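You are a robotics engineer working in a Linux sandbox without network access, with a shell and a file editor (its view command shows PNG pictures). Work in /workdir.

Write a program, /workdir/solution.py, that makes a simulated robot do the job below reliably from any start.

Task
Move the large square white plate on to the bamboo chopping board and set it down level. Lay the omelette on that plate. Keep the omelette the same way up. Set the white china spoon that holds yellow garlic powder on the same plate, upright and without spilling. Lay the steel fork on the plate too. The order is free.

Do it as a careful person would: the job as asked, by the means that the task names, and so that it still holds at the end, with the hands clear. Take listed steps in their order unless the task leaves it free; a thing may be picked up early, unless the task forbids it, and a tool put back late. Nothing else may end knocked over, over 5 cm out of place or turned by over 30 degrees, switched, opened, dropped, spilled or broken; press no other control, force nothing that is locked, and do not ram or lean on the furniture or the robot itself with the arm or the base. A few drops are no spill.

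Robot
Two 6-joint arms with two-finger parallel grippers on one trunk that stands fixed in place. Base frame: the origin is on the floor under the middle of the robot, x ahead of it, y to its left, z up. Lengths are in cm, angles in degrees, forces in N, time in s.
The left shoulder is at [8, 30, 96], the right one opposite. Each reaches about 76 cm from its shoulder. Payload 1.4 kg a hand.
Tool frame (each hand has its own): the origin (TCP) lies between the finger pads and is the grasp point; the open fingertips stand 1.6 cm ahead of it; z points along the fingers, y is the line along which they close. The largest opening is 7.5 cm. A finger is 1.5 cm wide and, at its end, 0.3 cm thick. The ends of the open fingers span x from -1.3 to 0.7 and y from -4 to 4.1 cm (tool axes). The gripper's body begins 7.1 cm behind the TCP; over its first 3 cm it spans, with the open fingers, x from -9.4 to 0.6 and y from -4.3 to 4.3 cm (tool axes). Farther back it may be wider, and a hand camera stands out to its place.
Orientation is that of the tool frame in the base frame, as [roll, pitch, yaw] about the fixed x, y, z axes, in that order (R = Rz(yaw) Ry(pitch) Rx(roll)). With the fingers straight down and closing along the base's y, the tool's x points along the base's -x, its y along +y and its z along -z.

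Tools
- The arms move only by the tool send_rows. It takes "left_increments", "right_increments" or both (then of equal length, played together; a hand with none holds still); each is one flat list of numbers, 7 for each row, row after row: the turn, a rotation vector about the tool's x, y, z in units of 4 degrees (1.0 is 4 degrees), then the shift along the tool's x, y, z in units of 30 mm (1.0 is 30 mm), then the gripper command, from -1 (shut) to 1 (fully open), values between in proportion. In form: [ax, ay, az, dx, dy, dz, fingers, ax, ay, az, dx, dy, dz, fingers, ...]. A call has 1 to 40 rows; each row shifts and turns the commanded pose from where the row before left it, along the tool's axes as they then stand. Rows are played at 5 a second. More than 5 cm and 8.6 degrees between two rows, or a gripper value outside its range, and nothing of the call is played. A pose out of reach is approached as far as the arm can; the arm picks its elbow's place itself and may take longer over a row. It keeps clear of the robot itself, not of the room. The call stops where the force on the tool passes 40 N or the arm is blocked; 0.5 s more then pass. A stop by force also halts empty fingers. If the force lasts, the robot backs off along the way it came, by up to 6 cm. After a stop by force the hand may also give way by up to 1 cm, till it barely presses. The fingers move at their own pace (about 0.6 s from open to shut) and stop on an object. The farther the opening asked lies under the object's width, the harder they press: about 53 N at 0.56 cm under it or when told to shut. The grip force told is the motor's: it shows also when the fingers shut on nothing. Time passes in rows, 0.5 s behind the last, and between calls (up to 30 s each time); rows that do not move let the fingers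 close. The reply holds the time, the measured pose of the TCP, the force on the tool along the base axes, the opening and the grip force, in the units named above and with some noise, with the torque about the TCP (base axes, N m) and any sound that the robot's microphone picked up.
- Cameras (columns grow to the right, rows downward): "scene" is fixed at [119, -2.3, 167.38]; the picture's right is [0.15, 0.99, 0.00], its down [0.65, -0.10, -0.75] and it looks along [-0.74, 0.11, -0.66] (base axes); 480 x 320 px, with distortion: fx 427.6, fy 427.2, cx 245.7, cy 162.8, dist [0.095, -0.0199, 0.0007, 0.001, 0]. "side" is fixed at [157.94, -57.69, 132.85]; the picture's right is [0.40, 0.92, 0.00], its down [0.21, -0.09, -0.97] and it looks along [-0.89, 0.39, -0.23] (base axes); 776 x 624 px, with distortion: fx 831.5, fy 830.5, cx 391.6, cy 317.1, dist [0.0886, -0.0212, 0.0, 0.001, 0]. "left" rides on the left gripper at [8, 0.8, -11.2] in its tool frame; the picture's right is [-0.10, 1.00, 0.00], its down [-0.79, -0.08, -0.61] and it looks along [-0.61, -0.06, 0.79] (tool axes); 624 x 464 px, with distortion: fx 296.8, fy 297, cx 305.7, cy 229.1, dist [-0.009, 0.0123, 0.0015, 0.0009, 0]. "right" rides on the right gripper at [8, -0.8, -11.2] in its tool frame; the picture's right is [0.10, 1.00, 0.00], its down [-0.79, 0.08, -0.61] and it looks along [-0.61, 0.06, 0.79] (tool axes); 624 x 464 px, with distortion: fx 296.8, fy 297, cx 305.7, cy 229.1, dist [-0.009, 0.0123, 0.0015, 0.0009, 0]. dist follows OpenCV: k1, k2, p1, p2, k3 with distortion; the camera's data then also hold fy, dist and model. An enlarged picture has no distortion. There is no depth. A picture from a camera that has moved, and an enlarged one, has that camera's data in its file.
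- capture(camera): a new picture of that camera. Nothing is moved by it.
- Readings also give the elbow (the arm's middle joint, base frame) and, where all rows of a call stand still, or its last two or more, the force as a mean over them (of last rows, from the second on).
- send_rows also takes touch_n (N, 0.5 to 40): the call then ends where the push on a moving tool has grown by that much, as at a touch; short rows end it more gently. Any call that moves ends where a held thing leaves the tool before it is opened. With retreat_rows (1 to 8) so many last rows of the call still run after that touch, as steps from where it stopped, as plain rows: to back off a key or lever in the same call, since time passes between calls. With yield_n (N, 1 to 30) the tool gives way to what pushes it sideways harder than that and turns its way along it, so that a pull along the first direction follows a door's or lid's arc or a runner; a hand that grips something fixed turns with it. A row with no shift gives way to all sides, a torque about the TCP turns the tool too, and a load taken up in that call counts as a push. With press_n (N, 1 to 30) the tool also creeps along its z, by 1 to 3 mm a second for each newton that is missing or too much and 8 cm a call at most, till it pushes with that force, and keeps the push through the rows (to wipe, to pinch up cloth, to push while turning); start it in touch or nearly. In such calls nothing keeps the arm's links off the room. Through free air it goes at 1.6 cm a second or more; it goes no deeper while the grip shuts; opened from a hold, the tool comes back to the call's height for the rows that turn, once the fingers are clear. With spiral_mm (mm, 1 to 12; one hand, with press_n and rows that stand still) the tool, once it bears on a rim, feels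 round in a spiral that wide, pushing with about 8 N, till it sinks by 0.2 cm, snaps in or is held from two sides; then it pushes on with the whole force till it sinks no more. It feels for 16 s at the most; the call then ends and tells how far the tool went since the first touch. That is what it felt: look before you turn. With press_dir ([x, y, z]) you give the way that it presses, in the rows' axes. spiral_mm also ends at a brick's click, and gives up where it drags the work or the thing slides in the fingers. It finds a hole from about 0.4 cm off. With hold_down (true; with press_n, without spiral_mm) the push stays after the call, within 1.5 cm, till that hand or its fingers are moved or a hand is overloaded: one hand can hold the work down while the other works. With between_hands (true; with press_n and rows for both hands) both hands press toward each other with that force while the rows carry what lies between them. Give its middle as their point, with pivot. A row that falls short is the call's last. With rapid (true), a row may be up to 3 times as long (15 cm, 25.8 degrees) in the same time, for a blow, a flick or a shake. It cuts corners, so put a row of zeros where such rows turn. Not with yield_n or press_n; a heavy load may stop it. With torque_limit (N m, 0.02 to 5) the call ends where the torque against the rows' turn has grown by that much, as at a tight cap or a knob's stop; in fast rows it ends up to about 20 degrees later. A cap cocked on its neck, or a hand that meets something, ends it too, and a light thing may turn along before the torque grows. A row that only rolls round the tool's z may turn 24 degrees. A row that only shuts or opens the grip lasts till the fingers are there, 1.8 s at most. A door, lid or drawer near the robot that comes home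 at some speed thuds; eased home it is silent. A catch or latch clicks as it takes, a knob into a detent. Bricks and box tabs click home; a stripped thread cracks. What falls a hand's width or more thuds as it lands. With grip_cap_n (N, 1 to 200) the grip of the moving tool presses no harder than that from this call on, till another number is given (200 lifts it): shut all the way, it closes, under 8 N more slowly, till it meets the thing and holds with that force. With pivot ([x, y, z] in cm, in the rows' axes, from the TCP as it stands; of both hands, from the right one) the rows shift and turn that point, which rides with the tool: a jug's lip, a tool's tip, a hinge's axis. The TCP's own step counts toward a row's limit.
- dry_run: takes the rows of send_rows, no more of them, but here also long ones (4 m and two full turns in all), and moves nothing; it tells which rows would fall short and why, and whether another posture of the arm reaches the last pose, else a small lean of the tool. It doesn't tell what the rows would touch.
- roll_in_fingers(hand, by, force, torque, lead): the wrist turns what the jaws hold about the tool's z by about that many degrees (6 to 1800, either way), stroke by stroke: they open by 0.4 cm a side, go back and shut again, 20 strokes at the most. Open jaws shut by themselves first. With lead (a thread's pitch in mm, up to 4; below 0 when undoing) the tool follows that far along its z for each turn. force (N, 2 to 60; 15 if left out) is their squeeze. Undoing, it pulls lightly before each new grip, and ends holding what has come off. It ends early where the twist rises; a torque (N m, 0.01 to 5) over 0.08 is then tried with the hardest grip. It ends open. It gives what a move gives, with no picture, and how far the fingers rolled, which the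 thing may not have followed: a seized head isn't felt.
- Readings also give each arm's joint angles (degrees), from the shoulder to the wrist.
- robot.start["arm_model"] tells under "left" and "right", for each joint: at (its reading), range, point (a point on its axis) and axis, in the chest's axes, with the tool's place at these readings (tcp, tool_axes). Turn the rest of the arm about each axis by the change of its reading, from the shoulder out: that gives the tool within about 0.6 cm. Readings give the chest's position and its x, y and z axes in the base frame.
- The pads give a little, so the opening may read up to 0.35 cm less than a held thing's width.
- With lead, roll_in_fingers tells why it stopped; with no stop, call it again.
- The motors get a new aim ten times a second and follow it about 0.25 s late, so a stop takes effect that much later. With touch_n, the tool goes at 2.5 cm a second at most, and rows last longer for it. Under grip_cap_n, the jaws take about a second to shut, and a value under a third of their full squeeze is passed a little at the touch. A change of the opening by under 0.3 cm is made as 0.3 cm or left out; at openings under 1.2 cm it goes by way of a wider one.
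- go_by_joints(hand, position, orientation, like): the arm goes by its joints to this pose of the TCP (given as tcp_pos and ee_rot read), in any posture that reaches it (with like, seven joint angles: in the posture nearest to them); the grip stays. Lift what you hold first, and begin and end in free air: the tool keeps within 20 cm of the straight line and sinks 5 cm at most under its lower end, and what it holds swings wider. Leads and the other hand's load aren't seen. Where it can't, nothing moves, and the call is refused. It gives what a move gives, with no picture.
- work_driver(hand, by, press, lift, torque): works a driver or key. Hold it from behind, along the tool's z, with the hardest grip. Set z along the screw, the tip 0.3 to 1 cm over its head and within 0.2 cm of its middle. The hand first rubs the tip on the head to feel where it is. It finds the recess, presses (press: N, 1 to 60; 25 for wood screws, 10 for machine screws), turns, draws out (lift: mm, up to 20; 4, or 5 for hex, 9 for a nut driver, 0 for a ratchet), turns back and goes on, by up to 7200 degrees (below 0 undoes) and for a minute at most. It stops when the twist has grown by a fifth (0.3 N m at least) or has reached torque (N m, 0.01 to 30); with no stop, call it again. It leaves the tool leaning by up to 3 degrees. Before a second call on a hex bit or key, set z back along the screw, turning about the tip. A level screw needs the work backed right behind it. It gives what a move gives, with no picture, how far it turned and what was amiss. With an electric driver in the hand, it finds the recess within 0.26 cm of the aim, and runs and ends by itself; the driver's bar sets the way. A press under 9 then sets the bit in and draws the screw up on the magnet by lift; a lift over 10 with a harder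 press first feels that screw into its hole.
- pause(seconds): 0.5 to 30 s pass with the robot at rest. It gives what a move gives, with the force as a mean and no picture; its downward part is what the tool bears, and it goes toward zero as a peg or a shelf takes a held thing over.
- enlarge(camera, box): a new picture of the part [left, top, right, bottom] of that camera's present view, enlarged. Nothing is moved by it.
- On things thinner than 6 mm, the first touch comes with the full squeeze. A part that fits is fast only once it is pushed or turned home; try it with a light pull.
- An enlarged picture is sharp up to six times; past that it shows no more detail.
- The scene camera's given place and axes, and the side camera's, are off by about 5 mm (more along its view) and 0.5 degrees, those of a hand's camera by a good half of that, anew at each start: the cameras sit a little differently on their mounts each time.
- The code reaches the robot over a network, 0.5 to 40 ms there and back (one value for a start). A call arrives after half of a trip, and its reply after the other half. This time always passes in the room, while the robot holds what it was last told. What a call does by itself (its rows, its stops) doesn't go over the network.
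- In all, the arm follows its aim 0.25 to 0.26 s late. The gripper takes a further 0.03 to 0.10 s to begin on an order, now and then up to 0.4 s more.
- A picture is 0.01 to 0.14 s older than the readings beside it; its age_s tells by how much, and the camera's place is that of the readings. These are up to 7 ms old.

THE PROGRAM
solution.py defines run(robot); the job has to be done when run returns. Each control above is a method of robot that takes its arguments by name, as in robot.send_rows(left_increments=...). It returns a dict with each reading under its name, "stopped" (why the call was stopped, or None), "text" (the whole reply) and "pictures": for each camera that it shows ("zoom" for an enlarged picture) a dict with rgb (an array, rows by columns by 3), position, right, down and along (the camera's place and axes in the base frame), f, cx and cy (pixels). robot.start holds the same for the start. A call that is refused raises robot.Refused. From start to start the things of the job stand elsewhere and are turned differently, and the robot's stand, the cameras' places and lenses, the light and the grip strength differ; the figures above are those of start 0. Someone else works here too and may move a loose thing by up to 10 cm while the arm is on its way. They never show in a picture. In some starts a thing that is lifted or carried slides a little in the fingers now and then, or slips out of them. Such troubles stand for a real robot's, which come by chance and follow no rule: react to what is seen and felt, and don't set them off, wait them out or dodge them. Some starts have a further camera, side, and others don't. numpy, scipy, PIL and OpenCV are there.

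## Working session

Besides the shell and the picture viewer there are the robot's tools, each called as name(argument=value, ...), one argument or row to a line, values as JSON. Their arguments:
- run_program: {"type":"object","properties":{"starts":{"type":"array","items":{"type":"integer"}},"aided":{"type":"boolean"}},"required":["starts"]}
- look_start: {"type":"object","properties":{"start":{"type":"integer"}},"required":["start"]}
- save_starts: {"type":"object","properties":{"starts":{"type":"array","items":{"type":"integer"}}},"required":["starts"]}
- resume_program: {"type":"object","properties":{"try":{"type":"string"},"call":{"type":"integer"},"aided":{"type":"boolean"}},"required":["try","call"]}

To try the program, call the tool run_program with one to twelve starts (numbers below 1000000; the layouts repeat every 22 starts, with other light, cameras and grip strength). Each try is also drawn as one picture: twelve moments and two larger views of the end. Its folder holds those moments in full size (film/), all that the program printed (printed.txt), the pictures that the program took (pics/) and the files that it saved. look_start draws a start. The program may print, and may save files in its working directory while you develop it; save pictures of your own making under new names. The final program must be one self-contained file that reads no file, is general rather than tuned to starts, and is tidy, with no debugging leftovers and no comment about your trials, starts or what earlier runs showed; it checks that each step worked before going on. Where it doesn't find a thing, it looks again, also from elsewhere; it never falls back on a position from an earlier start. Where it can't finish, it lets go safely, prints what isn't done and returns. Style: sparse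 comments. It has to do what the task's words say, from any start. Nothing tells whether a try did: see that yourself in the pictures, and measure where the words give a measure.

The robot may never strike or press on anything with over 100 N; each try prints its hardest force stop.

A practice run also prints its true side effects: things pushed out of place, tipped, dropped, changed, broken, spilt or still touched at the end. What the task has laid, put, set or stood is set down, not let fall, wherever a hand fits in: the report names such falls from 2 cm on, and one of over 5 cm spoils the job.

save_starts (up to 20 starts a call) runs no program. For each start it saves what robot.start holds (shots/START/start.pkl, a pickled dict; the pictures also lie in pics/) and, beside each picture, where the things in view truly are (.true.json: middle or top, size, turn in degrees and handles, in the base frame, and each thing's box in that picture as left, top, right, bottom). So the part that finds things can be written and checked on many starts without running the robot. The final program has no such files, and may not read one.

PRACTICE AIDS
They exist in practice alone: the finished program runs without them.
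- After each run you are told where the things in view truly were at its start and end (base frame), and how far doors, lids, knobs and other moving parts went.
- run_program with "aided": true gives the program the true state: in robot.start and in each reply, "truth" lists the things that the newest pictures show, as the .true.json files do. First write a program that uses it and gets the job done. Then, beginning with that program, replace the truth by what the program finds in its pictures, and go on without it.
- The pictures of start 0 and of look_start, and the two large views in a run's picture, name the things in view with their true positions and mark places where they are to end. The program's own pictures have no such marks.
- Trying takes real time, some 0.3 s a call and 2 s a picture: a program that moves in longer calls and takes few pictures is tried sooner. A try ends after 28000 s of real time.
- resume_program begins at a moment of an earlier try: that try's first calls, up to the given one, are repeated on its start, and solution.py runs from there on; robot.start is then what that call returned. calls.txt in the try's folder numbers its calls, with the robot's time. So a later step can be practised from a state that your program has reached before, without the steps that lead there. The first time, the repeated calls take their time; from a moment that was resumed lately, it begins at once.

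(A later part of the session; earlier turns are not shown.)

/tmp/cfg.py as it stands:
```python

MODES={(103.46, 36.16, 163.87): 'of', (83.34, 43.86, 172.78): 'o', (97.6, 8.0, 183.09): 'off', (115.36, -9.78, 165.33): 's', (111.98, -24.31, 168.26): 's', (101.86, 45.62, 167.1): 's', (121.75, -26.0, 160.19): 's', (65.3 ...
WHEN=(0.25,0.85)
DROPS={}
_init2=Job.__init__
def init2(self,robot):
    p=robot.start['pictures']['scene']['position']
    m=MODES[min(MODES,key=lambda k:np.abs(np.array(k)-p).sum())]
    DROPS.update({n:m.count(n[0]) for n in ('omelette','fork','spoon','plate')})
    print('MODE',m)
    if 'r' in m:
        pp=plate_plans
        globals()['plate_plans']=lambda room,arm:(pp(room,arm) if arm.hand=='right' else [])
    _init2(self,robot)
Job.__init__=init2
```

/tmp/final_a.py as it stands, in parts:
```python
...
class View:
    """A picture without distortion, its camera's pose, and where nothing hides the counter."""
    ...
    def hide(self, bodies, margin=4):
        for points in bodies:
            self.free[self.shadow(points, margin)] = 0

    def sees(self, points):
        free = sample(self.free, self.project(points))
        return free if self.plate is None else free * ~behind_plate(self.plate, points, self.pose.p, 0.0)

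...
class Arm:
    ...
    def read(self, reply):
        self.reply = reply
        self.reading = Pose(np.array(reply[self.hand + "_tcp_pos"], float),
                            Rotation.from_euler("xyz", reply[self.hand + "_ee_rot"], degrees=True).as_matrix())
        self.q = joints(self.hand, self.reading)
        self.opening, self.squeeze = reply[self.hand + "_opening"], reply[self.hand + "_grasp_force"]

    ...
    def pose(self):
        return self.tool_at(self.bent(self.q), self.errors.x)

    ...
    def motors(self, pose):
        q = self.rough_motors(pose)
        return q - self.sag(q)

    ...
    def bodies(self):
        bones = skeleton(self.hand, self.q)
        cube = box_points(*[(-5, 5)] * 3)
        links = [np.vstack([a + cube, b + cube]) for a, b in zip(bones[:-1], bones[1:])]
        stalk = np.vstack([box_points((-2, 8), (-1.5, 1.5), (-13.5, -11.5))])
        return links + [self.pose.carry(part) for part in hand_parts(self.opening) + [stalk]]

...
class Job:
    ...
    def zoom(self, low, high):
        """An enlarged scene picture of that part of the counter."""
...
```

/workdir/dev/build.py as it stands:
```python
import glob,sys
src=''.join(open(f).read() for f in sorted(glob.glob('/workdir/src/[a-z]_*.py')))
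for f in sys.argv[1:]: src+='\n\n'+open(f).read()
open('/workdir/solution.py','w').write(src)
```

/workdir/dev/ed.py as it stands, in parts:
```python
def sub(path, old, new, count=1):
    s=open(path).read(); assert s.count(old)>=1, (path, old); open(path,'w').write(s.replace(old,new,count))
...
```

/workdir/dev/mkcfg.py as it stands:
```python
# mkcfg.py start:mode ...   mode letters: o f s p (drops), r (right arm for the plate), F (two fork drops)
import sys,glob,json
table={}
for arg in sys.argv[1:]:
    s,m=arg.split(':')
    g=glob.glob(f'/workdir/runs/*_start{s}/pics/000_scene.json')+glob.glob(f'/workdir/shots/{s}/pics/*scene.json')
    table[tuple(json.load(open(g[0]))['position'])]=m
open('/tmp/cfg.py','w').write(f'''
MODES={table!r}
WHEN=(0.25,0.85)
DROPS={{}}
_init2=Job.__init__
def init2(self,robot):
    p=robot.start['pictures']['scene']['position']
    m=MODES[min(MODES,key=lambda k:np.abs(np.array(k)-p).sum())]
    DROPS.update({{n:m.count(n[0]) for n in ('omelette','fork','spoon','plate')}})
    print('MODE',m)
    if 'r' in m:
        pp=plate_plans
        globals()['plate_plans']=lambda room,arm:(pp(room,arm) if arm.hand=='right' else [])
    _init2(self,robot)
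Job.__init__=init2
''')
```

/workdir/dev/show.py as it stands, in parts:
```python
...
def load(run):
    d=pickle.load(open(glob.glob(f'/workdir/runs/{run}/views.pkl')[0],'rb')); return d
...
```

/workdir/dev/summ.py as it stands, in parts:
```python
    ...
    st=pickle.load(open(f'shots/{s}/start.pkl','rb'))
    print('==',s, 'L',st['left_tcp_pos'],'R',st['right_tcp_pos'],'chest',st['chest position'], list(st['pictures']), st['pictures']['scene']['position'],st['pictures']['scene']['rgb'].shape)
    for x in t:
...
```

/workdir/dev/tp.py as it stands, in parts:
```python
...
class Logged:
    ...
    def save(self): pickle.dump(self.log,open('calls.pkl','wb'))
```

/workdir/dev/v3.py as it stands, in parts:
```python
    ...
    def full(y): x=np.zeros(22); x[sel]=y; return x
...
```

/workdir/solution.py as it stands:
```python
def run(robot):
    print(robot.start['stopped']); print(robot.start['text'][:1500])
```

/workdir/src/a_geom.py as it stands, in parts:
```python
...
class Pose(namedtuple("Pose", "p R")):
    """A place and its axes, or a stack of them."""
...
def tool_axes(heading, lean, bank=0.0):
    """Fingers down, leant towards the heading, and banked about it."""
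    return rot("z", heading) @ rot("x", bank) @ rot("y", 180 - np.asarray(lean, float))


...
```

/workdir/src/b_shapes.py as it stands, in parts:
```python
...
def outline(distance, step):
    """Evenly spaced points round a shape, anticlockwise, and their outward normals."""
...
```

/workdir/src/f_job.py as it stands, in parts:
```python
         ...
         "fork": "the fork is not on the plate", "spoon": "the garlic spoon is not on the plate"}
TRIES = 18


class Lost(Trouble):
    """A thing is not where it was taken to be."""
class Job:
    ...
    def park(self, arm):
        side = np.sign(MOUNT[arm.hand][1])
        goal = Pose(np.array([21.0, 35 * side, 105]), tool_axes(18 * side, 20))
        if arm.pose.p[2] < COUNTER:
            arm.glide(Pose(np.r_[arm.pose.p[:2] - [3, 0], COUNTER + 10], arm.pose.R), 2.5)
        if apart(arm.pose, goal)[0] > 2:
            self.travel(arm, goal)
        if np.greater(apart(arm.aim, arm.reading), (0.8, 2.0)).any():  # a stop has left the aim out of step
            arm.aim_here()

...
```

```bash
cd /workdir; python3 dev/build.py; cat > /tmp/occ.py <<'E'
import glob,pickle,json,sys
sys.path.insert(0,'/workdir')
from solution import *
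class Rb: pass
res={}
for f in sorted(glob.glob('shots/*/start.pkl')):
    n=int(f.split('/')[1]); r=Rb(); r.start=pickle.load(open(f,'rb'))
    T=json.load(open(glob.glob(f'shots/{n}/pics/*scene.true.json')[0]))
    T=T if isinstance(T,list) else T.get('things',T)
    pl=[t for t in T if 'plate' in str(t.get('name'))][0]
    p=np.array(pl.get('middle'))
    pts=np.c_[outline(plate_distance,1.5)[0]+p[:2],np.full(len(outline(plate_distance,1.5)[0]),94.3)] if 'o' not in res else None
    a=Arm(r,'right'); row=[]
    for y,h,x in ((-35,-18,21),(-41,-30,20),(-44,-38,19)):
        g=Pose(np.array([x,y,105.]),tool_axes(h,20)); a.q=a.motors(g)
        v=View(r.start['pictures']['scene']); v.hide(a.bodies(),1)
        row.append(1-v.sees(pts[None]).mean())
    if max(row)>0.02: print(n,np.round(v.pose.p),np.round(row,2))
for y,h,x in ((-35,-18,21),(-41,-30,20),(-44,-38,19)): print(a.motors(Pose(np.array([x,y,105.]),tool_axes(h,20))).round())
E
python3 /tmp/occ.py
```

```text
Traceback (most recent call last):
  File "/tmp/occ.py", line 12, in <module>
    pts=np.c_[outline(plate_distance,1.5)[0]+p[:2],np.full(len(outline(plate_distance,1.5)[0]),94.3)] if 'o' not in res else None
                                             ~^^^^
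IndexError: too many indices for array: array is 0-dimensional, but 1 were indexed
```

```bash
cd /workdir; head -c 500 shots/200/pics/*scene.true.json | tr -d ' \n'; echo; sed -i "s/p=np.array(pl.get('middle'))/p=np.array([v for k,v in pl.items() if k.startswith(('middle','top','pos','cent'))][0])/" /tmp/occ.py; python3 /tmp/occ.py
```

```text
{"time_s":0.0,"things":[{"name":"squaredinnerplate","centre":[50.0,-12.0,93.1],"size":[24.8,24.8,2.6],"yaw":-90.0,"tilt":0,"foot_top_z":[91.8,94.4],"box":[162,92,238,155]},{"name":"choppingboard","top":[50.7,10.5,91.7],"size":[14.0,12.0],"yaw":0.0},{"name":"omelette","centre":[46.5,33.0,91.0],"corners":[[51.4,35.0,91.4],[46.5,36.1,90.9],[41.6,30.9,90.4],[46.7,29.9,91.0]],"top_z":92.3,"box":[246,226,275,257]},{"name":"chinagarlic
12 [  5. -55. 174.] [0.22 0.21 0.12]
21 [  4. -58. 170.] [0.29 0.32 0.22]
219 [  5. -59. 170.] [0.27 0.29 0.22]
263 [  6. -58. 171.] [0.24 0.24 0.15]
[-18. -29. 109.  81.   0.  -0.]
[-38. -25. 107.  79.  -2.  -8.]
[-47. -23. 105.  77.  -2.  -9.]
```

```bash
cd /workdir; python3 - <<'E'
import glob,pickle,collections
c=collections.defaultdict(set)
for f in sorted(glob.glob('shots/*/start.pkl')):
    n=int(f.split('/')[1]); s=pickle.load(open(f,'rb')); c[round(s['right_tcp_pos'][1]/16)*16].add(n%22)
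print(dict(c))
exec(open('dev/ed.py').read())
sub(f:='/workdir/src/f_job.py','''        side = np.sign(MOUNT[arm.hand][1])
        goal = Pose(np.array([21.0, 35 * side, 105]), tool_axes(18 * side, 20))
''','''        goal = PARKED[arm.hand]
''')
sub(f,'''TRIES = 18
''','''TRIES = 18
PARKED = {"left": Pose(np.array([21.0, 35, 105]), tool_axes(18, 20)),
          "right": Pose(np.array([19.0, -44, 105]), tool_axes(-38, 20))}
''')
E
python3 dev/mkcfg.py 307:r 309:r 311:r; cat /tmp/cfg.py | head -5; python3 dev/build.py dev/tp.py dev/trace.py /tmp/cfg.py dev/inject.py; cat >> solution.py <<'E'


Job.next_thing=lambda self: None
E
python3 -c "import solution"
```

```text
{-48: {0, 2, 5, 6, 7, 8, 9, 10, 11, 12, 13, 14, 15, 16, 18, 19, 20, 21}, -32: {1, 3, 4, 17}}

MODES={(7.49, -52.0, 176.51): 'r', (108.47, 13.86, 166.89): 'r', (111.66, 32.49, 169.31): 'r'}
WHEN=(0.25,0.85)
DROPS={}
_init2=Job.__init__
```

run_program(
  starts=[307,309,311,219],
  aided=true,
)

```text
start 307: the program ran to its end; ended at 144 s after 91 calls; force stops 0; side effects: none; picture: runs/032_start307/film.png
truly, at the start (base frame, cm): square dinner plate middle [50.0, -17.0, 93.1], turned -90.0 degrees; chopping board top [50.7, 5.5, 91.7], turned 0.0 degrees; omelette middle [46.5, 28.0, 91.0]; china garlic spoon middle [57.0, 29.9, 91.4], turned -90.0 degrees; fork middle [38.0, 32.0, 91.1], turned -90.0 degrees; kitchen scale tare button middle [39.4, -22.5, 91.9], slid to -0.0 (shut 0.0, open 0.2); bamboo chopping board middle [49.0, 8.0, 90.9], turned 0.0 degrees; kitchen scale middle [48.0, -17.0, 90.9], turned -90.0 degrees
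truly, at the end (base frame, cm): square dinner plate middle [49.0, 6.3, 93.0], turned -91.0 degrees; chopping board top [50.7, 5.5, 91.7], turned 0.0 degrees; omelette middle [46.5, 28.0, 91.0]; china garlic spoon middle [57.0, 29.9, 91.4], turned -90.0 degrees; fork middle [38.0, 32.0, 91.1], turned -90.0 degrees; kitchen scale tare button middle [39.4, -22.5, 91.9], slid to -0.0 (shut 0.0, open 0.2); kitchen scale middle [48.0, -17.0, 90.9], turned -90.0 degrees; bamboo chopping board middle [49.0, 8.0, 90.9], turned 0.0 degrees
truly, parts that move: kitchen scale tare button slides from 0 (shut) to 2 (open) mm: -0 at the start, -0 to -0 on the way, -0 at the end; top right island drawer slides from 0 (shut) to 475 (open) mm: 0 at the start, 0 to 0 on the way, 0 at the end; second right island drawer slides from 0 (shut) to 475 (open) mm: 0 at the start, 0 to 0 on the way, 0 at the end

real 292

start 309: the program ran to its end; ended at 161 s after 93 calls; force stops 0; side effects: none; picture: runs/032_start309/film.png
truly, at the start (base frame, cm): square dinner plate middle [55.0, -22.0, 93.1], turned -90.0 degrees; chopping board top [55.7, 0.5, 91.7], turned 0.0 degrees; omelette middle [51.5, 23.0, 91.0]; china garlic spoon middle [58.8, 29.0, 91.4], turned 113.0 degrees; fork middle [41.5, 28.7, 91.1], turned -78.0 degrees; kitchen scale middle [53.0, -22.0, 90.9], turned -90.0 degrees; top right island drawer middle [62.7, -28.0, 77.9], slid to 0.0 (shut 0.0, open 47.5); bamboo chopping board middle [54.0, 3.0, 90.9], turned 0.0 degrees; island cupboard door middle [42.9, 29.9, 51.0], turned to 0.0 degrees (shut 0.0, open 108.0); second right island drawer middle [62.7, -28.0, 63.5], slid to 0.0 (shut 0.0, open 47.5)
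truly, at the end (base frame, cm): square dinner plate middle [54.1, 1.9, 93.0], turned -91.0 degrees; chopping board top [55.7, 0.5, 91.7], turned 0.0 degrees; omelette middle [51.5, 23.0, 91.0]; china garlic spoon middle [58.8, 29.0, 91.4], turned 113.0 degrees; fork middle [41.5, 28.7, 91.1], turned -78.0 degrees; kitchen scale tare button middle [44.4, -27.5, 91.9], slid to -0.0 (shut 0.0, open 0.2); kitchen scale middle [53.0, -22.0, 90.9], turned -90.0 degrees
truly, parts that move: top right island drawer slides from 0 (shut) to 475 (open) mm: 0 at the start, 0 to 0 on the way, 0 at the end; island cupboard door turns from 0 (shut) to 108 (open) degrees: 0 at the start, 0 to 0 on the way, 0 at the end; second right island drawer slides from 0 (shut) to 475 (open) mm: 0 at the start, 0 to 0 on the way, 0 at the end; kitchen scale tare button slides from 0 (shut) to 2 (open) mm: -0 at the start, -0 to -0 on the way, -0 at the end

real 306

start 311: the program ran to its end; ended at 165 s after 97 calls; force stops 0; side effects: none; picture: runs/032_start311/film.png
truly, at the start (base frame, cm): square dinner plate middle [55.0, -7.0, 93.1], turned -90.0 degrees; chopping board top [55.7, 15.5, 91.7], turned 0.0 degrees; omelette middle [51.5, 38.0, 91.0]; china garlic spoon middle [62.0, 39.9, 91.4], turned -90.0 degrees; fork middle [43.0, 42.0, 91.1], turned -90.0 degrees; kitchen scale tare button middle [44.4, -12.5, 91.9], slid to -0.0 (shut 0.0, open 0.2); bamboo chopping board middle [54.0, 18.0, 90.9], turned 0.0 degrees; kitchen scale middle [53.0, -7.0, 90.9], turned -90.0 degrees; top right island drawer middle [62.7, -13.0, 77.9], slid to 0.0 (shut 0.0, open 47.5); island cupboard door middle [42.9, 44.9, 51.0], turned to 0.0 degrees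 (shut 0.0, open 108.0); second right island drawer middle [62.7, -13.0, 63.5], slid to 0.0 (shut 0.0, open 47.5)
truly, at the end (base frame, cm): square dinner plate middle [53.8, 16.3, 93.0], turned -89.0 degrees; chopping board top [55.7, 15.5, 91.7], turned 0.0 degrees; omelette middle [51.5, 38.0, 91.0]; china garlic spoon middle [62.0, 39.9, 91.4], turned -90.0 degrees; fork middle [43.0, 42.0, 91.1], turned -90.0 degrees; bamboo chopping board middle [54.0, 18.0, 90.9], turned 0.0 degrees; kitchen scale tare button middle [44.4, -12.5, 91.9], slid to -0.0 (shut 0.0, open 0.2)
truly, parts that move: kitchen scale tare button slides from 0 (shut) to 2 (open) mm: -0 at the start, -0 to -0 on the way, -0 at the end; top right island drawer slides from 0 (shut) to 475 (open) mm: 0 at the start, 0 to 0 on the way, 0 at the end; island cupboard door turns from 0 (shut) to 108 (open) degrees: 0 at the start, 0 to 0 on the way, 0 at the end; second right island drawer slides from 0 (shut) to 475 (open) mm: 0 at the start, 0 to 0 on the way, 0 at the end

real 317

start 219: the program ran to its end; ended at 145 s after 91 calls; force stops 0; side effects: none; picture: runs/032_start219/film.png
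truly, at the start (base frame, cm): square dinner plate middle [50.0, -17.0, 93.1], turned -90.0 degrees; chopping board top [50.7, 5.5, 91.7], turned 0.0 degrees; omelette middle [46.5, 28.0, 91.0]; china garlic spoon middle [57.0, 29.9, 91.4], turned -90.0 degrees; fork middle [38.0, 32.0, 91.1], turned -90.0 degrees; bamboo chopping board middle [49.0, 8.0, 90.9], turned 0.0 degrees; kitchen scale tare button middle [39.4, -22.5, 91.9], slid to -0.0 (shut 0.0, open 0.2); kitchen scale middle [48.0, -17.0, 90.9], turned -90.0 degrees
truly, at the end (base frame, cm): square dinner plate middle [49.3, 6.8, 93.0], turned -89.0 degrees; chopping board top [50.7, 5.5, 91.7], turned 0.0 degrees; omelette middle [46.5, 28.0, 91.0]; china garlic spoon middle [57.0, 29.9, 91.4], turned -90.0 degrees; fork middle [38.0, 32.0, 91.1], turned -90.0 degrees; kitchen scale tare button middle [39.4, -22.5, 91.9], slid to -0.0 (shut 0.0, open 0.2); kitchen scale middle [48.0, -17.0, 90.9], turned -90.0 degrees; bamboo chopping board middle [49.0, 8.0, 90.9], turned 0.0 degrees
truly, parts that move: kitchen scale tare button slides from 0 (shut) to 2 (open) mm: -0 at the start, -0 to -0 on the way, -0 at the end; top right island drawer slides from 0 (shut) to 475 (open) mm: 0 at the start, 0 to 0 on the way, 0 at the end; second right island drawer slides from 0 (shut) to 475 (open) mm: 0 at the start, 0 to 0 on the way, 0 at the end

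real 291
```

```bash
cd /workdir; python3 dev/build.py; cp solution.py /tmp/final_b.py; cp -r src /tmp/src_032; diff /tmp/final_a.py solution.py; md5sum solution.py
```

```text
1049a1050,1051
> PARKED = {"left": Pose(np.array([21.0, 35, 105]), tool_axes(18, 20)),
>           "right": Pose(np.array([19.0, -44, 105]), tool_axes(-38, 20))}
1086,1087c1088
<         side = np.sign(MOUNT[arm.hand][1])
<         goal = Pose(np.array([21.0, 35 * side, 105]), tool_axes(18 * side, 20))
---
>         goal = PARKED[arm.hand]
4cc35508e95e8a0e9c4ce1666968d5fd  solution.py
```

run_program(
  starts=[312,313,314,315,316,317,318,319,320,321,322],
  aided=false,
)

```text
start 312: the program ran to its end; ended at 264 s after 163 calls; force stops 0; side effects: none; picture: runs/033_start312/film.png
truly, at the start (base frame, cm): square dinner plate middle [55.0, -7.0, 93.1], turned -90.0 degrees; chopping board top [55.7, 15.5, 91.7], turned 0.0 degrees; omelette middle [51.5, 38.0, 91.0]; china garlic spoon middle [61.9, 47.1, 91.4], turned 97.0 degrees; fork middle [46.0, 55.9, 91.1], turned -74.0 degrees; kitchen scale tare button middle [44.4, -12.5, 91.9], slid to -0.0 (shut 0.0, open 0.2); bamboo chopping board middle [54.0, 18.0, 90.9], turned 0.0 degrees; kitchen scale middle [53.0, -7.0, 90.9], turned -90.0 degrees; top right island drawer middle [62.7, -13.0, 77.9], slid to 0.0 (shut 0.0, open 47.5); island cupboard door middle [42.9, 44.9, 51.0], turned to 0.0 degrees (shut 0.0, open 108.0); second right island drawer middle [62.7, -13.0, 63.5], slid to 0.0 (shut 0.0, open 47.5)
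truly, at the end (base frame, cm): square dinner plate middle [54.4, 16.6, 93.0], turned -91.0 degrees; chopping board top [55.7, 15.5, 91.7], turned 0.0 degrees; omelette middle [52.1, 12.3, 93.7]; china garlic spoon middle [54.6, 20.8, 93.9], turned -24.0 degrees; fork middle [54.4, 17.0, 94.1], turned 165.0 degrees; bamboo chopping board middle [54.0, 18.0, 90.9], turned 0.0 degrees; kitchen scale tare button middle [44.4, -12.5, 91.9], slid to -0.0 (shut 0.0, open 0.2)
truly, parts that move: kitchen scale tare button slides from 0 (shut) to 2 (open) mm: -0 at the start, -0 to -0 on the way, -0 at the end; top right island drawer slides from 0 (shut) to 475 (open) mm: 0 at the start, 0 to 0 on the way, 0 at the end; island cupboard door turns from 0 (shut) to 108 (open) degrees: 0 at the start, 0 to 0 on the way, 0 at the end; second right island drawer slides from 0 (shut) to 475 (open) mm: 0 at the start, 0 to 0 on the way, 0 at the end

start 313: the program ran to its end; ended at 272 s after 161 calls; force stops 0; side effects: none; picture: runs/033_start313/film.png
truly, at the start (base frame, cm): square dinner plate middle [50.0, -12.0, 93.1], turned -90.0 degrees; chopping board top [50.7, 10.5, 91.7], turned 0.0 degrees; omelette middle [46.5, 33.0, 91.0]; china garlic spoon middle [48.3, 41.4, 91.4], turned 47.0 degrees; fork middle [35.0, 41.0, 91.1], turned -90.0 degrees; bamboo chopping board middle [49.0, 13.0, 90.9], turned 0.0 degrees; kitchen scale tare button middle [39.4, -17.5, 91.9], slid to -0.0 (shut 0.0, open 0.2); kitchen scale middle [48.0, -12.0, 90.9], turned -90.0 degrees
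truly, at the end (base frame, cm): square dinner plate middle [48.9, 11.8, 93.0], turned -91.0 degrees; chopping board top [50.7, 10.5, 91.7], turned 0.0 degrees; omelette middle [46.5, 7.9, 93.6]; china garlic spoon middle [49.4, 16.7, 93.9], turned -22.0 degrees; fork middle [49.6, 12.1, 94.0], turned 159.0 degrees; bamboo chopping board middle [49.0, 13.0, 90.9], turned 0.0 degrees
truly, parts that move: kitchen scale tare button slides from 0 (shut) to 2 (open) mm: -0 at the start, -0 to -0 on the way, -0 at the end; top right island drawer slides from 0 (shut) to 475 (open) mm: 0 at the start, 0 to 0 on the way, 0 at the end; second right island drawer slides from 0 (shut) to 475 (open) mm: 0 at the start, 0 to 0 on the way, 0 at the end; island cupboard door turns from 0 (shut) to 108 (open) degrees: 0 at the start, 0 to 0 on the way, 0 at the end

start 314: the program ran to its end; ended at 256 s after 164 calls; force stops 0; side effects: none; picture: runs/033_start314/film.png
truly, at the start (base frame, cm): square dinner plate middle [50.0, -12.0, 93.1], turned -90.0 degrees; chopping board top [50.7, 10.5, 91.7], turned 0.0 degrees; omelette middle [46.5, 33.0, 91.0]; china garlic spoon middle [55.1, 38.8, 91.4], turned -90.0 degrees; fork middle [43.9, 44.9, 91.1], turned 70.0 degrees; bamboo chopping board middle [49.0, 13.0, 90.9], turned 0.0 degrees; kitchen scale tare button middle [39.4, -17.5, 91.9], slid to -0.0 (shut 0.0, open 0.2); kitchen scale middle [48.0, -12.0, 90.9], turned -90.0 degrees
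truly, at the end (base frame, cm): square dinner plate middle [49.3, 11.9, 93.0], turned -90.0 degrees; chopping board top [50.7, 10.5, 91.7], turned 0.0 degrees; omelette middle [46.5, 7.8, 93.6]; china garlic spoon middle [52.2, 15.6, 93.9], turned 149.0 degrees; fork middle [49.2, 12.1, 94.1], turned -22.0 degrees; kitchen scale tare button middle [39.4, -17.5, 91.9], slid to -0.0 (shut 0.0, open 0.2); bamboo chopping board middle [49.0, 13.0, 90.9], turned 0.0 degrees
truly, parts that move: kitchen scale tare button slides from 0 (shut) to 2 (open) mm: -0 at the start, -0 to -0 on the way, -0 at the end; top right island drawer slides from 0 (shut) to 475 (open) mm: 0 at the start, 0 to 0 on the way, 0 at the end; second right island drawer slides from 0 (shut) to 475 (open) mm: 0 at the start, 0 to 0 on the way, 0 at the end

start 315: the program ran to its end; ended at 258 s after 160 calls; force stops 0; side effects: none; picture: runs/033_start315/film.png
truly, at the start (base frame, cm): square dinner plate middle [50.0, -12.0, 93.1], turned -90.0 degrees; chopping board top [50.7, 10.5, 91.7], turned 0.0 degrees; omelette middle [46.5, 33.0, 91.0]; china garlic spoon middle [52.1, 29.6, 91.4], turned -136.0 degrees; fork middle [41.3, 41.4, 91.1], turned 177.0 degrees; bamboo chopping board middle [49.0, 13.0, 90.9], turned 0.0 degrees; kitchen scale tare button middle [39.4, -17.5, 91.9], slid to -0.0 (shut 0.0, open 0.2); kitchen scale middle [48.0, -12.0, 90.9], turned -90.0 degrees
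truly, at the end (base frame, cm): square dinner plate middle [48.8, 11.7, 93.0], turned -90.0 degrees; chopping board top [50.7, 10.5, 91.7], turned 0.0 degrees; omelette middle [48.6, 7.0, 93.6]; china garlic spoon middle [52.0, 15.0, 93.9], turned 148.0 degrees; fork middle [49.5, 12.0, 94.1], turned 157.0 degrees; kitchen scale tare button middle [39.4, -17.5, 91.9], slid to -0.0 (shut 0.0, open 0.2); bamboo chopping board middle [49.0, 13.0, 90.9], turned 0.0 degrees
truly, parts that move: kitchen scale tare button slides from 0 (shut) to 2 (open) mm: -0 at the start, -0 to -0 on the way, -0 at the end; top right island drawer slides from 0 (shut) to 475 (open) mm: 0 at the start, 0 to 0 on the way, 0 at the end; second right island drawer slides from 0 (shut) to 475 (open) mm: 0 at the start, 0 to 0 on the way, 0 at the end; island cupboard door turns from 0 (shut) to 108 (open) degrees: 0 at the start, 0 to 0 on the way, 0 at the end

start 316: the program ran to its end; ended at 261 s after 161 calls; force stops 0; side effects: none; picture: runs/033_start316/film.png
truly, at the start (base frame, cm): square dinner plate middle [50.0, -12.0, 93.1], turned -90.0 degrees; chopping board top [50.7, 10.5, 91.7], turned 0.0 degrees; omelette middle [46.5, 33.0, 91.0]; china garlic spoon middle [55.4, 36.6, 91.4], turned -45.0 degrees; fork middle [36.4, 38.3, 91.1], turned -98.0 degrees; bamboo chopping board middle [49.0, 13.0, 90.9], turned 0.0 degrees; kitchen scale tare button middle [39.4, -17.5, 91.9], slid to -0.0 (shut 0.0, open 0.2); kitchen scale middle [48.0, -12.0, 90.9], turned -90.0 degrees
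truly, at the end (base frame, cm): square dinner plate middle [49.1, 11.8, 93.0], turned -90.0 degrees; chopping board top [50.7, 10.5, 91.7], turned 0.0 degrees; omelette middle [48.2, 7.3, 93.6]; china garlic spoon middle [50.0, 16.2, 93.9], turned -21.0 degrees; fork middle [49.7, 12.1, 94.1], turned 155.0 degrees; kitchen scale tare button middle [39.4, -17.5, 91.9], slid to -0.0 (shut 0.0, open 0.2); bamboo chopping board middle [49.0, 13.0, 90.9], turned 0.0 degrees
truly, parts that move: kitchen scale tare button slides from 0 (shut) to 2 (open) mm: -0 at the start, -0 to -0 on the way, -0 at the end; top right island drawer slides from 0 (shut) to 475 (open) mm: 0 at the start, 0 to 0 on the way, 0 at the end; second right island drawer slides from 0 (shut) to 475 (open) mm: 0 at the start, 0 to 0 on the way, 0 at the end; island cupboard door turns from 0 (shut) to 108 (open) degrees: 0 at the start, 0 to 0 on the way, 0 at the end

start 317: the program ran to its end; ended at 262 s after 159 calls; force stops 0; side effects: none; picture: runs/033_start317/film.png
truly, at the start (base frame, cm): square dinner plate middle [50.0, -12.0, 93.1], turned -90.0 degrees; chopping board top [50.7, 10.5, 91.7], turned 0.0 degrees; omelette middle [46.5, 33.0, 91.0]; china garlic spoon middle [56.4, 43.0, 91.4], turned 178.0 degrees; fork middle [42.7, 47.6, 91.1], turned -74.0 degrees; bamboo chopping board middle [49.0, 13.0, 90.9], turned 0.0 degrees; kitchen scale tare button middle [39.4, -17.5, 91.9], slid to -0.0 (shut 0.0, open 0.2); kitchen scale middle [48.0, -12.0, 90.9], turned -90.0 degrees
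truly, at the end (base frame, cm): square dinner plate middle [49.3, 11.6, 93.0], turned -89.0 degrees; chopping board top [50.7, 10.5, 91.7], turned 0.0 degrees; omelette middle [48.5, 6.9, 93.6]; china garlic spoon middle [52.1, 14.6, 93.9], turned 156.0 degrees; fork middle [50.0, 11.8, 94.0], turned 158.0 degrees; kitchen scale tare button middle [39.4, -17.5, 91.9], slid to -0.0 (shut 0.0, open 0.2); bamboo chopping board middle [49.0, 13.0, 90.9], turned 0.0 degrees; kitchen scale middle [48.0, -12.0, 90.9], turned -90.0 degrees
truly, parts that move: kitchen scale tare button slides from 0 (shut) to 2 (open) mm: -0 at the start, -0 to -0 on the way, -0 at the end; top right island drawer slides from 0 (shut) to 475 (open) mm: 0 at the start, 0 to 0 on the way, 0 at the end; second right island drawer slides from 0 (shut) to 475 (open) mm: 0 at the start, 0 to 0 on the way, 0 at the end; island cupboard door turns from 0 (shut) to 108 (open) degrees: 0 at the start, 0 to 0 on the way, 0 at the end

start 318: the program ran to its end; ended at 18 s after 22 calls; force stops 0; side effects: none; picture: runs/033_start318/film.png
truly, at the start (base frame, cm): square dinner plate middle [50.0, -12.0, 93.1], turned -90.0 degrees; chopping board top [50.7, 10.5, 91.7], turned 0.0 degrees; omelette middle [46.5, 33.0, 91.0]; china garlic spoon middle [55.0, 39.7, 91.4], turned 38.0 degrees; fork middle [37.5, 43.9, 91.1], turned 83.0 degrees; bamboo chopping board middle [49.0, 13.0, 90.9], turned 0.0 degrees; kitchen scale tare button middle [39.4, -17.5, 91.9], slid to -0.0 (shut 0.0, open 0.2); kitchen scale middle [48.0, -12.0, 90.9], turned -90.0 degrees
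truly, at the end (base frame, cm): square dinner plate middle [50.0, -12.0, 93.1], turned -90.0 degrees; chopping board top [50.7, 10.5, 91.7], turned 0.0 degrees; omelette middle [46.5, 33.0, 91.0]; china garlic spoon middle [55.0, 39.7, 91.4], turned 38.0 degrees; fork middle [37.5, 43.9, 91.1], turned 83.0 degrees; bamboo chopping board middle [49.0, 13.0, 90.9], turned 0.0 degrees
truly, parts that move: kitchen scale tare button slides from 0 (shut) to 2 (open) mm: -0 at the start, -0 to -0 on the way, -0 at the end
Not done: the plate is not on the board; the omelette is not on the plate; the fork is not on the plate; the garlic spoon is not on the plate (the plate is not to be seen)

start 319: the program ran to its end; ended at 305 s after 191 calls; force stops 0; side effects: none; picture: runs/033_start319/film.png
truly, at the start (base frame, cm): square dinner plate middle [50.0, -12.0, 93.1], turned -90.0 degrees; chopping board top [50.7, 10.5, 91.7], turned 0.0 degrees; omelette middle [46.5, 33.0, 91.0]; china garlic spoon middle [54.3, 29.4, 91.4], turned -143.0 degrees; fork middle [39.8, 44.7, 91.1], turned 51.0 degrees; bamboo chopping board middle [49.0, 13.0, 90.9], turned 0.0 degrees; kitchen scale tare button middle [39.4, -17.5, 91.9], slid to -0.0 (shut 0.0, open 0.2); kitchen scale middle [48.0, -12.0, 90.9], turned -90.0 degrees
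truly, at the end (base frame, cm): square dinner plate middle [49.7, 11.4, 93.0], turned -91.0 degrees; chopping board top [50.7, 10.5, 91.7], turned 0.0 degrees; omelette middle [48.9, 6.9, 93.6]; china garlic spoon middle [52.9, 15.3, 93.9], turned 166.0 degrees; fork middle [49.5, 12.1, 94.1], turned -23.0 degrees; bamboo chopping board middle [49.0, 13.0, 90.9], turned 0.0 degrees; kitchen scale middle [48.0, -12.0, 90.9], turned -90.0 degrees
truly, parts that move: kitchen scale tare button slides from 0 (shut) to 2 (open) mm: -0 at the start, -0 to -0 on the way, -0 at the end; top right island drawer slides from 0 (shut) to 475 (open) mm: 0 at the start, 0 to 0 on the way, 0 at the end; second right island drawer slides from 0 (shut) to 475 (open) mm: 0 at the start, 0 to 0 on the way, 0 at the end; island cupboard door turns from 0 (shut) to 108 (open) degrees: 0 at the start, 0 to 0 on the way, 0 at the end

start 320: the program ran to its end; ended at 261 s after 160 calls; force stops 0; side effects: none; picture: runs/033_start320/film.png
truly, at the start (base frame, cm): square dinner plate middle [50.0, -22.0, 93.1], turned -90.0 degrees; chopping board top [50.7, 0.5, 91.7], turned 0.0 degrees; omelette middle [46.5, 23.0, 91.0]; china garlic spoon middle [56.9, 20.2, 91.4], turned -170.0 degrees; fork middle [43.2, 34.4, 91.1], turned 64.0 degrees; kitchen scale tare button middle [39.4, -27.5, 91.9], slid to -0.0 (shut 0.0, open 0.2); bamboo chopping board middle [49.0, 3.0, 90.9], turned 0.0 degrees; kitchen scale middle [48.0, -22.0, 90.9], turned -90.0 degrees
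truly, at the end (base frame, cm): square dinner plate middle [48.7, 1.5, 93.0], turned -91.0 degrees; chopping board top [50.7, 0.5, 91.7], turned 0.0 degrees; omelette middle [45.8, -1.8, 93.5]; china garlic spoon middle [52.4, 4.7, 93.9], turned 147.0 degrees; fork middle [49.2, 1.8, 94.1], turned -34.0 degrees; kitchen scale tare button middle [39.4, -27.5, 91.9], slid to -0.0 (shut 0.0, open 0.2); kitchen scale middle [48.0, -22.0, 90.9], turned -90.0 degrees
truly, parts that move: kitchen scale tare button slides from 0 (shut) to 2 (open) mm: -0 at the start, -0 to -0 on the way, -0 at the end; top right island drawer slides from 0 (shut) to 475 (open) mm: 0 at the start, 0 to 0 on the way, 0 at the end; second right island drawer slides from 0 (shut) to 475 (open) mm: 0 at the start, 0 to 0 on the way, 0 at the end

start 321: the program ran to its end; ended at 263 s after 162 calls; force stops 0; side effects: none; picture: runs/033_start321/film.png
truly, at the start (base frame, cm): square dinner plate middle [50.0, -12.0, 93.1], turned -90.0 degrees; chopping board top [50.7, 10.5, 91.7], turned 0.0 degrees; omelette middle [46.5, 33.0, 91.0]; china garlic spoon middle [50.6, 43.3, 91.4], turned -153.0 degrees; fork middle [37.2, 40.0, 91.1], turned -97.0 degrees; bamboo chopping board middle [49.0, 13.0, 90.9], turned 0.0 degrees; kitchen scale tare button middle [39.4, -17.5, 91.9], slid to -0.0 (shut 0.0, open 0.2); kitchen scale middle [48.0, -12.0, 90.9], turned -90.0 degrees
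truly, at the end (base frame, cm): square dinner plate middle [49.6, 11.7, 93.0], turned -91.0 degrees; chopping board top [50.7, 10.5, 91.7], turned 0.0 degrees; omelette middle [48.6, 7.4, 93.5]; china garlic spoon middle [52.4, 15.3, 93.9], turned 155.0 degrees; fork middle [49.7, 12.2, 94.2], turned 154.0 degrees; kitchen scale tare button middle [39.4, -17.5, 91.9], slid to -0.0 (shut 0.0, open 0.2); bamboo chopping board middle [49.0, 13.0, 90.9], turned 0.0 degrees; kitchen scale middle [48.0, -12.0, 90.9], turned -90.0 degrees
truly, parts that move: kitchen scale tare button slides from 0 (shut) to 2 (open) mm: -0 at the start, -0 to -0 on the way, -0 at the end; top right island drawer slides from 0 (shut) to 475 (open) mm: 0 at the start, 0 to 0 on the way, 0 at the end; second right island drawer slides from 0 (shut) to 475 (open) mm: 0 at the start, 0 to 0 on the way, 0 at the end; island cupboard door turns from 0 (shut) to 108 (open) degrees: 0 at the start, 0 to 0 on the way, 0 at the end

start 322: the program ran to its end; ended at 257 s after 161 calls; force stops 0; side effects: none; picture: runs/033_start322/film.png
truly, at the start (base frame, cm): square dinner plate middle [50.0, -12.0, 93.1], turned -90.0 degrees; chopping board top [50.7, 10.5, 91.7], turned 0.0 degrees; omelette middle [46.5, 33.0, 91.0]; china garlic spoon middle [54.7, 43.5, 91.4], turned -128.0 degrees; fork middle [39.5, 36.7, 91.1], turned 61.0 degrees; bamboo chopping board middle [49.0, 13.0, 90.9], turned 0.0 degrees; kitchen scale tare button middle [39.4, -17.5, 91.9], slid to -0.0 (shut 0.0, open 0.2); kitchen scale middle [48.0, -12.0, 90.9], turned -90.0 degrees
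truly, at the end (base frame, cm): square dinner plate middle [49.0, 11.7, 93.0], turned -91.0 degrees; chopping board top [50.7, 10.5, 91.7], turned 0.0 degrees; omelette middle [48.3, 7.0, 93.6]; china garlic spoon middle [51.9, 15.1, 93.9], turned 158.0 degrees; fork middle [48.5, 12.4, 94.0], turned -21.0 degrees; kitchen scale tare button middle [39.4, -17.5, 91.9], slid to -0.0 (shut 0.0, open 0.2); bamboo chopping board middle [49.0, 13.0, 90.9], turned 0.0 degrees; kitchen scale middle [48.0, -12.0, 90.9], turned -90.0 degrees
truly, parts that move: kitchen scale tare button slides from 0 (shut) to 2 (open) mm: -0 at the start, -0 to -0 on the way, -0 at the end; top right island drawer slides from 0 (shut) to 475 (open) mm: 0 at the start, 0 to 0 on the way, 0 at the end; second right island drawer slides from 0 (shut) to 475 (open) mm: 0 at the start, 0 to 0 on the way, 0 at the end; island cupboard door turns from 0 (shut) to 108 (open) degrees: 0 at the start, 0 to 0 on the way, 0 at the end
```

```bash
cd /workdir; ls runs/033_start318/pics | grep png | head -8; cat runs/033_start318/pics/000_scene.json | tr -d ' \n'; python3 - <<'E'
from PIL import Image
import glob
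fs=['000_scene.png']+[f.split('/')[-1] for f in sorted(glob.glob('runs/033_start318/pics/*zoom.png'))[:1]]
ims=[Image.open('runs/033_start318/pics/'+f).convert('RGB') for f in fs]; print([i.size for i in ims])
M=Image.new('RGB',(sum(i.width for i in ims),max(i.height for i in ims))); x=0
for i in ims: M.paste(i,(x,0)); x+=i.width
M.save('/tmp/s1.png')
E
```

```text
000_left.png
000_right.png
000_scene.png
000_side.png
006_zoom.png
007_zoom.png
008_zoom.png
009_zoom.png
{"position":[61.2,69.51,177.02],"right":[-0.9536,0.301,0.0],"down":[0.2438,0.7724,-0.5865],"along":[-0.1765,-0.5593,-0.81],"f":323.8,"cx":245.7,"cy":162.8,"fy":323.5,"dist":[0.095,-0.0199,0.0007,0.001,0],"model":"radial","age_s":0.033}[(480, 320), (480, 320)]
```

View /tmp/s1.png

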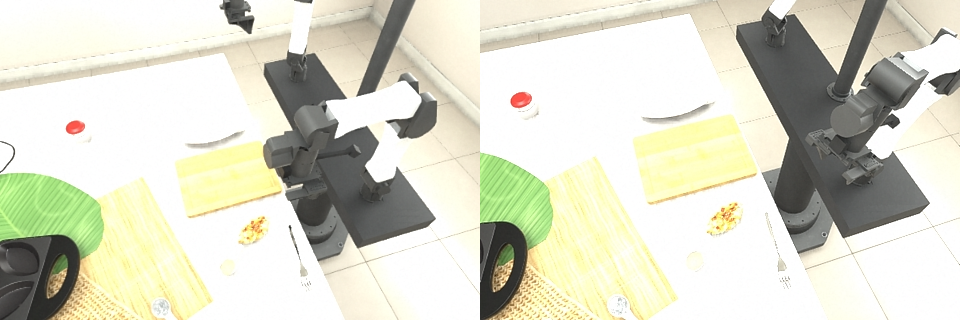

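```bash
cd /workdir; cat dev/cams.py; df -h /workdir | tail -1; du -sh shots runs; python3 - <<'E'
from PIL import Image
ims=[Image.open('runs/033_start318/pics/000_'+f+'.png').convert('RGB') for f in ('left','right','side')]
for i in ims: i.thumbnail((460,460))
M=Image.new('RGB',(sum(i.width for i in ims),max(i.height for i in ims))); x=0
for i in ims: M.paste(i,(x,0)); x+=i.width
M.save('/tmp/s1.png')
E
```

```text
from PIL import Image
import numpy as np,glob,cv2,re
seen={}
for f in glob.glob('/workdir/runs/*/pics/000_*.png')+glob.glob('/workdir/shots/*/pics/*.png'):
    s=int(re.search(r'(?:start|shots/)(\d+)',f).group(1)); cam=f.split('_')[-1][:-4]
    if (s,cam) not in seen:
        a=np.array(Image.open(f).convert('RGB')).astype(np.float32); g=a.mean(2)
        b=cv2.GaussianBlur(g,(0,0),1.0); gr=np.hypot(*np.gradient(b)); gr3=np.hypot(*np.gradient(cv2.GaussianBlur(g,(0,0),3)))
        br=a[g>np.percentile(g,70)].mean(0)
        seen[s,cam]=dict(p90=np.percentile(g,90),p5=np.percentile(g,5),noise=np.median(np.abs(g-b)),sharp=np.percentile(gr,99.5)/np.percentile(gr3,99.5),warm=100*(br[0]-br[2])/br.mean(),green=100*(br[1]-(br[0]+br[2])/2)/br.mean())
for cam in ('left','right','scene','side'):
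    print(cam,sum(c==cam for s,c in seen),'of',sum(c=='scene' for s,c in seen))
    for k in ('p90','p5','noise','sharp','warm','green'):
        v=sorted((round(float(m[k]),1),s) for (s,c),m in seen.items() if c==cam); print('  ',k,v[:4],v[len(v)//2][0],v[-3:])
/dev/vda        252G   12G   70G  15% /
711M	shots
9.5G	runs
```

View /tmp/s1.png

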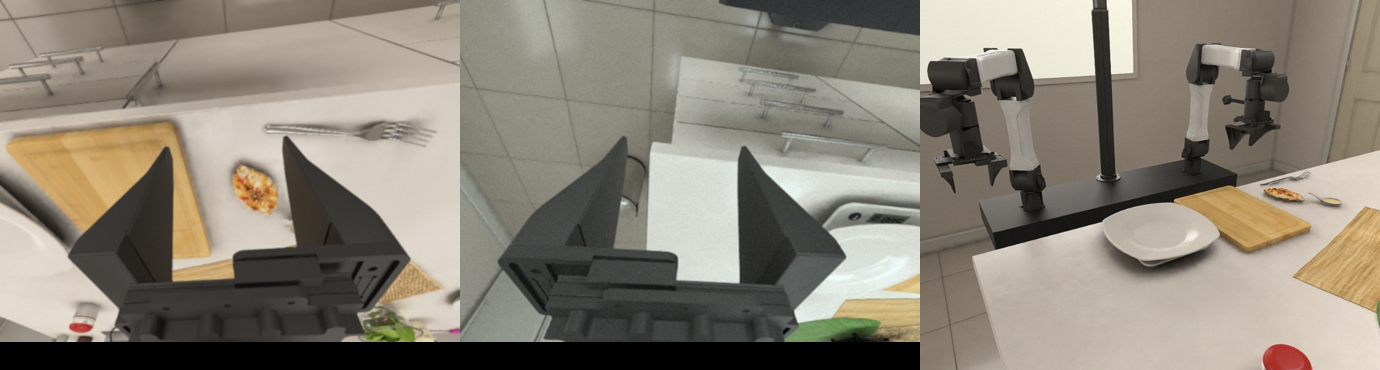

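save_starts(
  starts=[318,400,401,402,403,404,405,406,407,408,409,410,411,412,413,414,415,416,417,418],
)

```text
shots/318: start.pkl, pics/000_scene.true.json, pics/000_right.true.json, pics/000_left.true.json, pics/000_side.true.json
shots/400: start.pkl, pics/000_scene.true.json, pics/000_right.true.json, pics/000_left.true.json, pics/000_side.true.json
shots/401: start.pkl, pics/000_scene.true.json, pics/000_right.true.json, pics/000_left.true.json, pics/000_side.true.json
shots/402: start.pkl, pics/000_scene.true.json, pics/000_right.true.json, pics/000_left.true.json, pics/000_side.true.json
shots/403: start.pkl, pics/000_scene.true.json, pics/000_right.true.json, pics/000_left.true.json, pics/000_side.true.json
shots/404: start.pkl, pics/000_scene.true.json, pics/000_right.true.json, pics/000_left.true.json, pics/000_side.true.json
shots/405: start.pkl, pics/000_scene.true.json, pics/000_right.true.json, pics/000_left.true.json, pics/000_side.true.json
shots/406: start.pkl, pics/000_scene.true.json, pics/000_right.true.json, pics/000_left.true.json, pics/000_side.true.json
shots/407: start.pkl, pics/000_scene.true.json, pics/000_right.true.json, pics/000_left.true.json, pics/000_side.true.json
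shots/408: start.pkl, pics/000_scene.true.json, pics/000_right.true.json, pics/000_left.true.json, pics/000_side.true.json
shots/409: start.pkl, pics/000_scene.true.json, pics/000_right.true.json, pics/000_left.true.json, pics/000_side.true.json
shots/410: start.pkl, pics/000_scene.true.json, pics/000_right.true.json, pics/000_left.true.json, pics/000_side.true.json
shots/411: start.pkl, pics/000_scene.true.json, pics/000_right.true.json, pics/000_left.true.json, pics/000_side.true.json
shots/412: start.pkl, pics/000_scene.true.json, pics/000_right.true.json, pics/000_left.true.json, pics/000_side.true.json
shots/413: start.pkl, pics/000_scene.true.json, pics/000_right.true.json, pics/000_left.true.json, pics/000_side.true.json
shots/414: start.pkl, pics/000_scene.true.json, pics/000_right.true.json, pics/000_left.true.json, pics/000_side.true.json
shots/415: start.pkl, pics/000_scene.true.json, pics/000_right.true.json, pics/000_left.true.json, pics/000_side.true.json
shots/416: start.pkl, pics/000_scene.true.json, pics/000_right.true.json, pics/000_left.true.json, pics/000_side.true.json
shots/417: start.pkl, pics/000_scene.true.json, pics/000_right.true.json, pics/000_left.true.json, pics/000_side.true.json
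shots/418: start.pkl, pics/000_scene.true.json, pics/000_right.true.json, pics/000_left.true.json, pics/000_side.true.json
```

save_starts(
  starts=[419,420,421,422,423,424,425,426,427,428,429,430,431,432,433,434,435,436,437,438],
)

```text
shots/419: start.pkl, pics/000_scene.true.json, pics/000_right.true.json, pics/000_left.true.json, pics/000_side.true.json
shots/420: start.pkl, pics/000_scene.true.json, pics/000_right.true.json, pics/000_left.true.json, pics/000_side.true.json
shots/421: start.pkl, pics/000_scene.true.json, pics/000_right.true.json, pics/000_left.true.json, pics/000_side.true.json
shots/422: start.pkl, pics/000_scene.true.json, pics/000_right.true.json, pics/000_left.true.json, pics/000_side.true.json
shots/423: start.pkl, pics/000_scene.true.json, pics/000_right.true.json, pics/000_left.true.json, pics/000_side.true.json
shots/424: start.pkl, pics/000_scene.true.json, pics/000_right.true.json, pics/000_left.true.json, pics/000_side.true.json
shots/425: start.pkl, pics/000_scene.true.json, pics/000_right.true.json, pics/000_left.true.json, pics/000_side.true.json
shots/426: start.pkl, pics/000_scene.true.json, pics/000_right.true.json, pics/000_left.true.json, pics/000_side.true.json
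shots/427: start.pkl, pics/000_scene.true.json, pics/000_right.true.json, pics/000_left.true.json, pics/000_side.true.json
shots/428: start.pkl, pics/000_scene.true.json, pics/000_right.true.json, pics/000_left.true.json, pics/000_side.true.json
shots/429: start.pkl, pics/000_scene.true.json, pics/000_right.true.json, pics/000_left.true.json, pics/000_side.true.json
shots/430: start.pkl, pics/000_scene.true.json, pics/000_right.true.json, pics/000_left.true.json, pics/000_side.true.json
shots/431: start.pkl, pics/000_scene.true.json, pics/000_right.true.json, pics/000_left.true.json, pics/000_side.true.json
shots/432: start.pkl, pics/000_scene.true.json, pics/000_right.true.json, pics/000_left.true.json, pics/000_side.true.json
shots/433: start.pkl, pics/000_scene.true.json, pics/000_right.true.json, pics/000_left.true.json, pics/000_side.true.json
shots/434: start.pkl, pics/000_scene.true.json, pics/000_right.true.json, pics/000_left.true.json, pics/000_side.true.json
shots/435: start.pkl, pics/000_scene.true.json, pics/000_right.true.json, pics/000_left.true.json, pics/000_side.true.json
shots/436: start.pkl, pics/000_scene.true.json, pics/000_right.true.json, pics/000_left.true.json, pics/000_side.true.json
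shots/437: start.pkl, pics/000_scene.true.json, pics/000_right.true.json, pics/000_left.true.json, pics/000_side.true.json
shots/438: start.pkl, pics/000_scene.true.json, pics/000_right.true.json, pics/000_left.true.json, pics/000_side.true.json
```

save_starts(
  starts=[439,440,441,442,443,444,445,446,447,448,449,450,451,452,453,454,455,456,457,458],
)

```text
shots/439: start.pkl, pics/000_scene.true.json, pics/000_right.true.json, pics/000_left.true.json, pics/000_side.true.json
shots/440: start.pkl, pics/000_scene.true.json, pics/000_right.true.json, pics/000_left.true.json, pics/000_side.true.json
shots/441: start.pkl, pics/000_scene.true.json, pics/000_right.true.json, pics/000_left.true.json, pics/000_side.true.json
shots/442: start.pkl, pics/000_scene.true.json, pics/000_right.true.json, pics/000_left.true.json, pics/000_side.true.json
shots/443: start.pkl, pics/000_scene.true.json, pics/000_right.true.json, pics/000_left.true.json, pics/000_side.true.json
shots/444: start.pkl, pics/000_scene.true.json, pics/000_right.true.json, pics/000_left.true.json, pics/000_side.true.json
shots/445: start.pkl, pics/000_scene.true.json, pics/000_right.true.json, pics/000_left.true.json, pics/000_side.true.json
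shots/446: start.pkl, pics/000_scene.true.json, pics/000_right.true.json, pics/000_left.true.json, pics/000_side.true.json
shots/447: start.pkl, pics/000_scene.true.json, pics/000_right.true.json, pics/000_left.true.json, pics/000_side.true.json
shots/448: start.pkl, pics/000_scene.true.json, pics/000_right.true.json, pics/000_left.true.json, pics/000_side.true.json
shots/449: start.pkl, pics/000_scene.true.json, pics/000_right.true.json, pics/000_left.true.json, pics/000_side.true.json
shots/450: start.pkl, pics/000_scene.true.json, pics/000_right.true.json, pics/000_left.true.json, pics/000_side.true.json
shots/451: start.pkl, pics/000_scene.true.json, pics/000_right.true.json, pics/000_left.true.json, pics/000_side.true.json
shots/452: start.pkl, pics/000_scene.true.json, pics/000_right.true.json, pics/000_left.true.json, pics/000_side.true.json
shots/453: start.pkl, pics/000_scene.true.json, pics/000_right.true.json, pics/000_left.true.json, pics/000_side.true.json
shots/454: start.pkl, pics/000_scene.true.json, pics/000_right.true.json, pics/000_left.true.json, pics/000_side.true.json
shots/455: start.pkl, pics/000_scene.true.json, pics/000_right.true.json, pics/000_left.true.json, pics/000_side.true.json
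shots/456: start.pkl, pics/000_scene.true.json, pics/000_right.true.json, pics/000_left.true.json, pics/000_side.true.json
shots/457: start.pkl, pics/000_scene.true.json, pics/000_right.true.json, pics/000_left.true.json, pics/000_side.true.json
shots/458: start.pkl, pics/000_scene.true.json, pics/000_right.true.json, pics/000_left.true.json, pics/000_side.true.json
```

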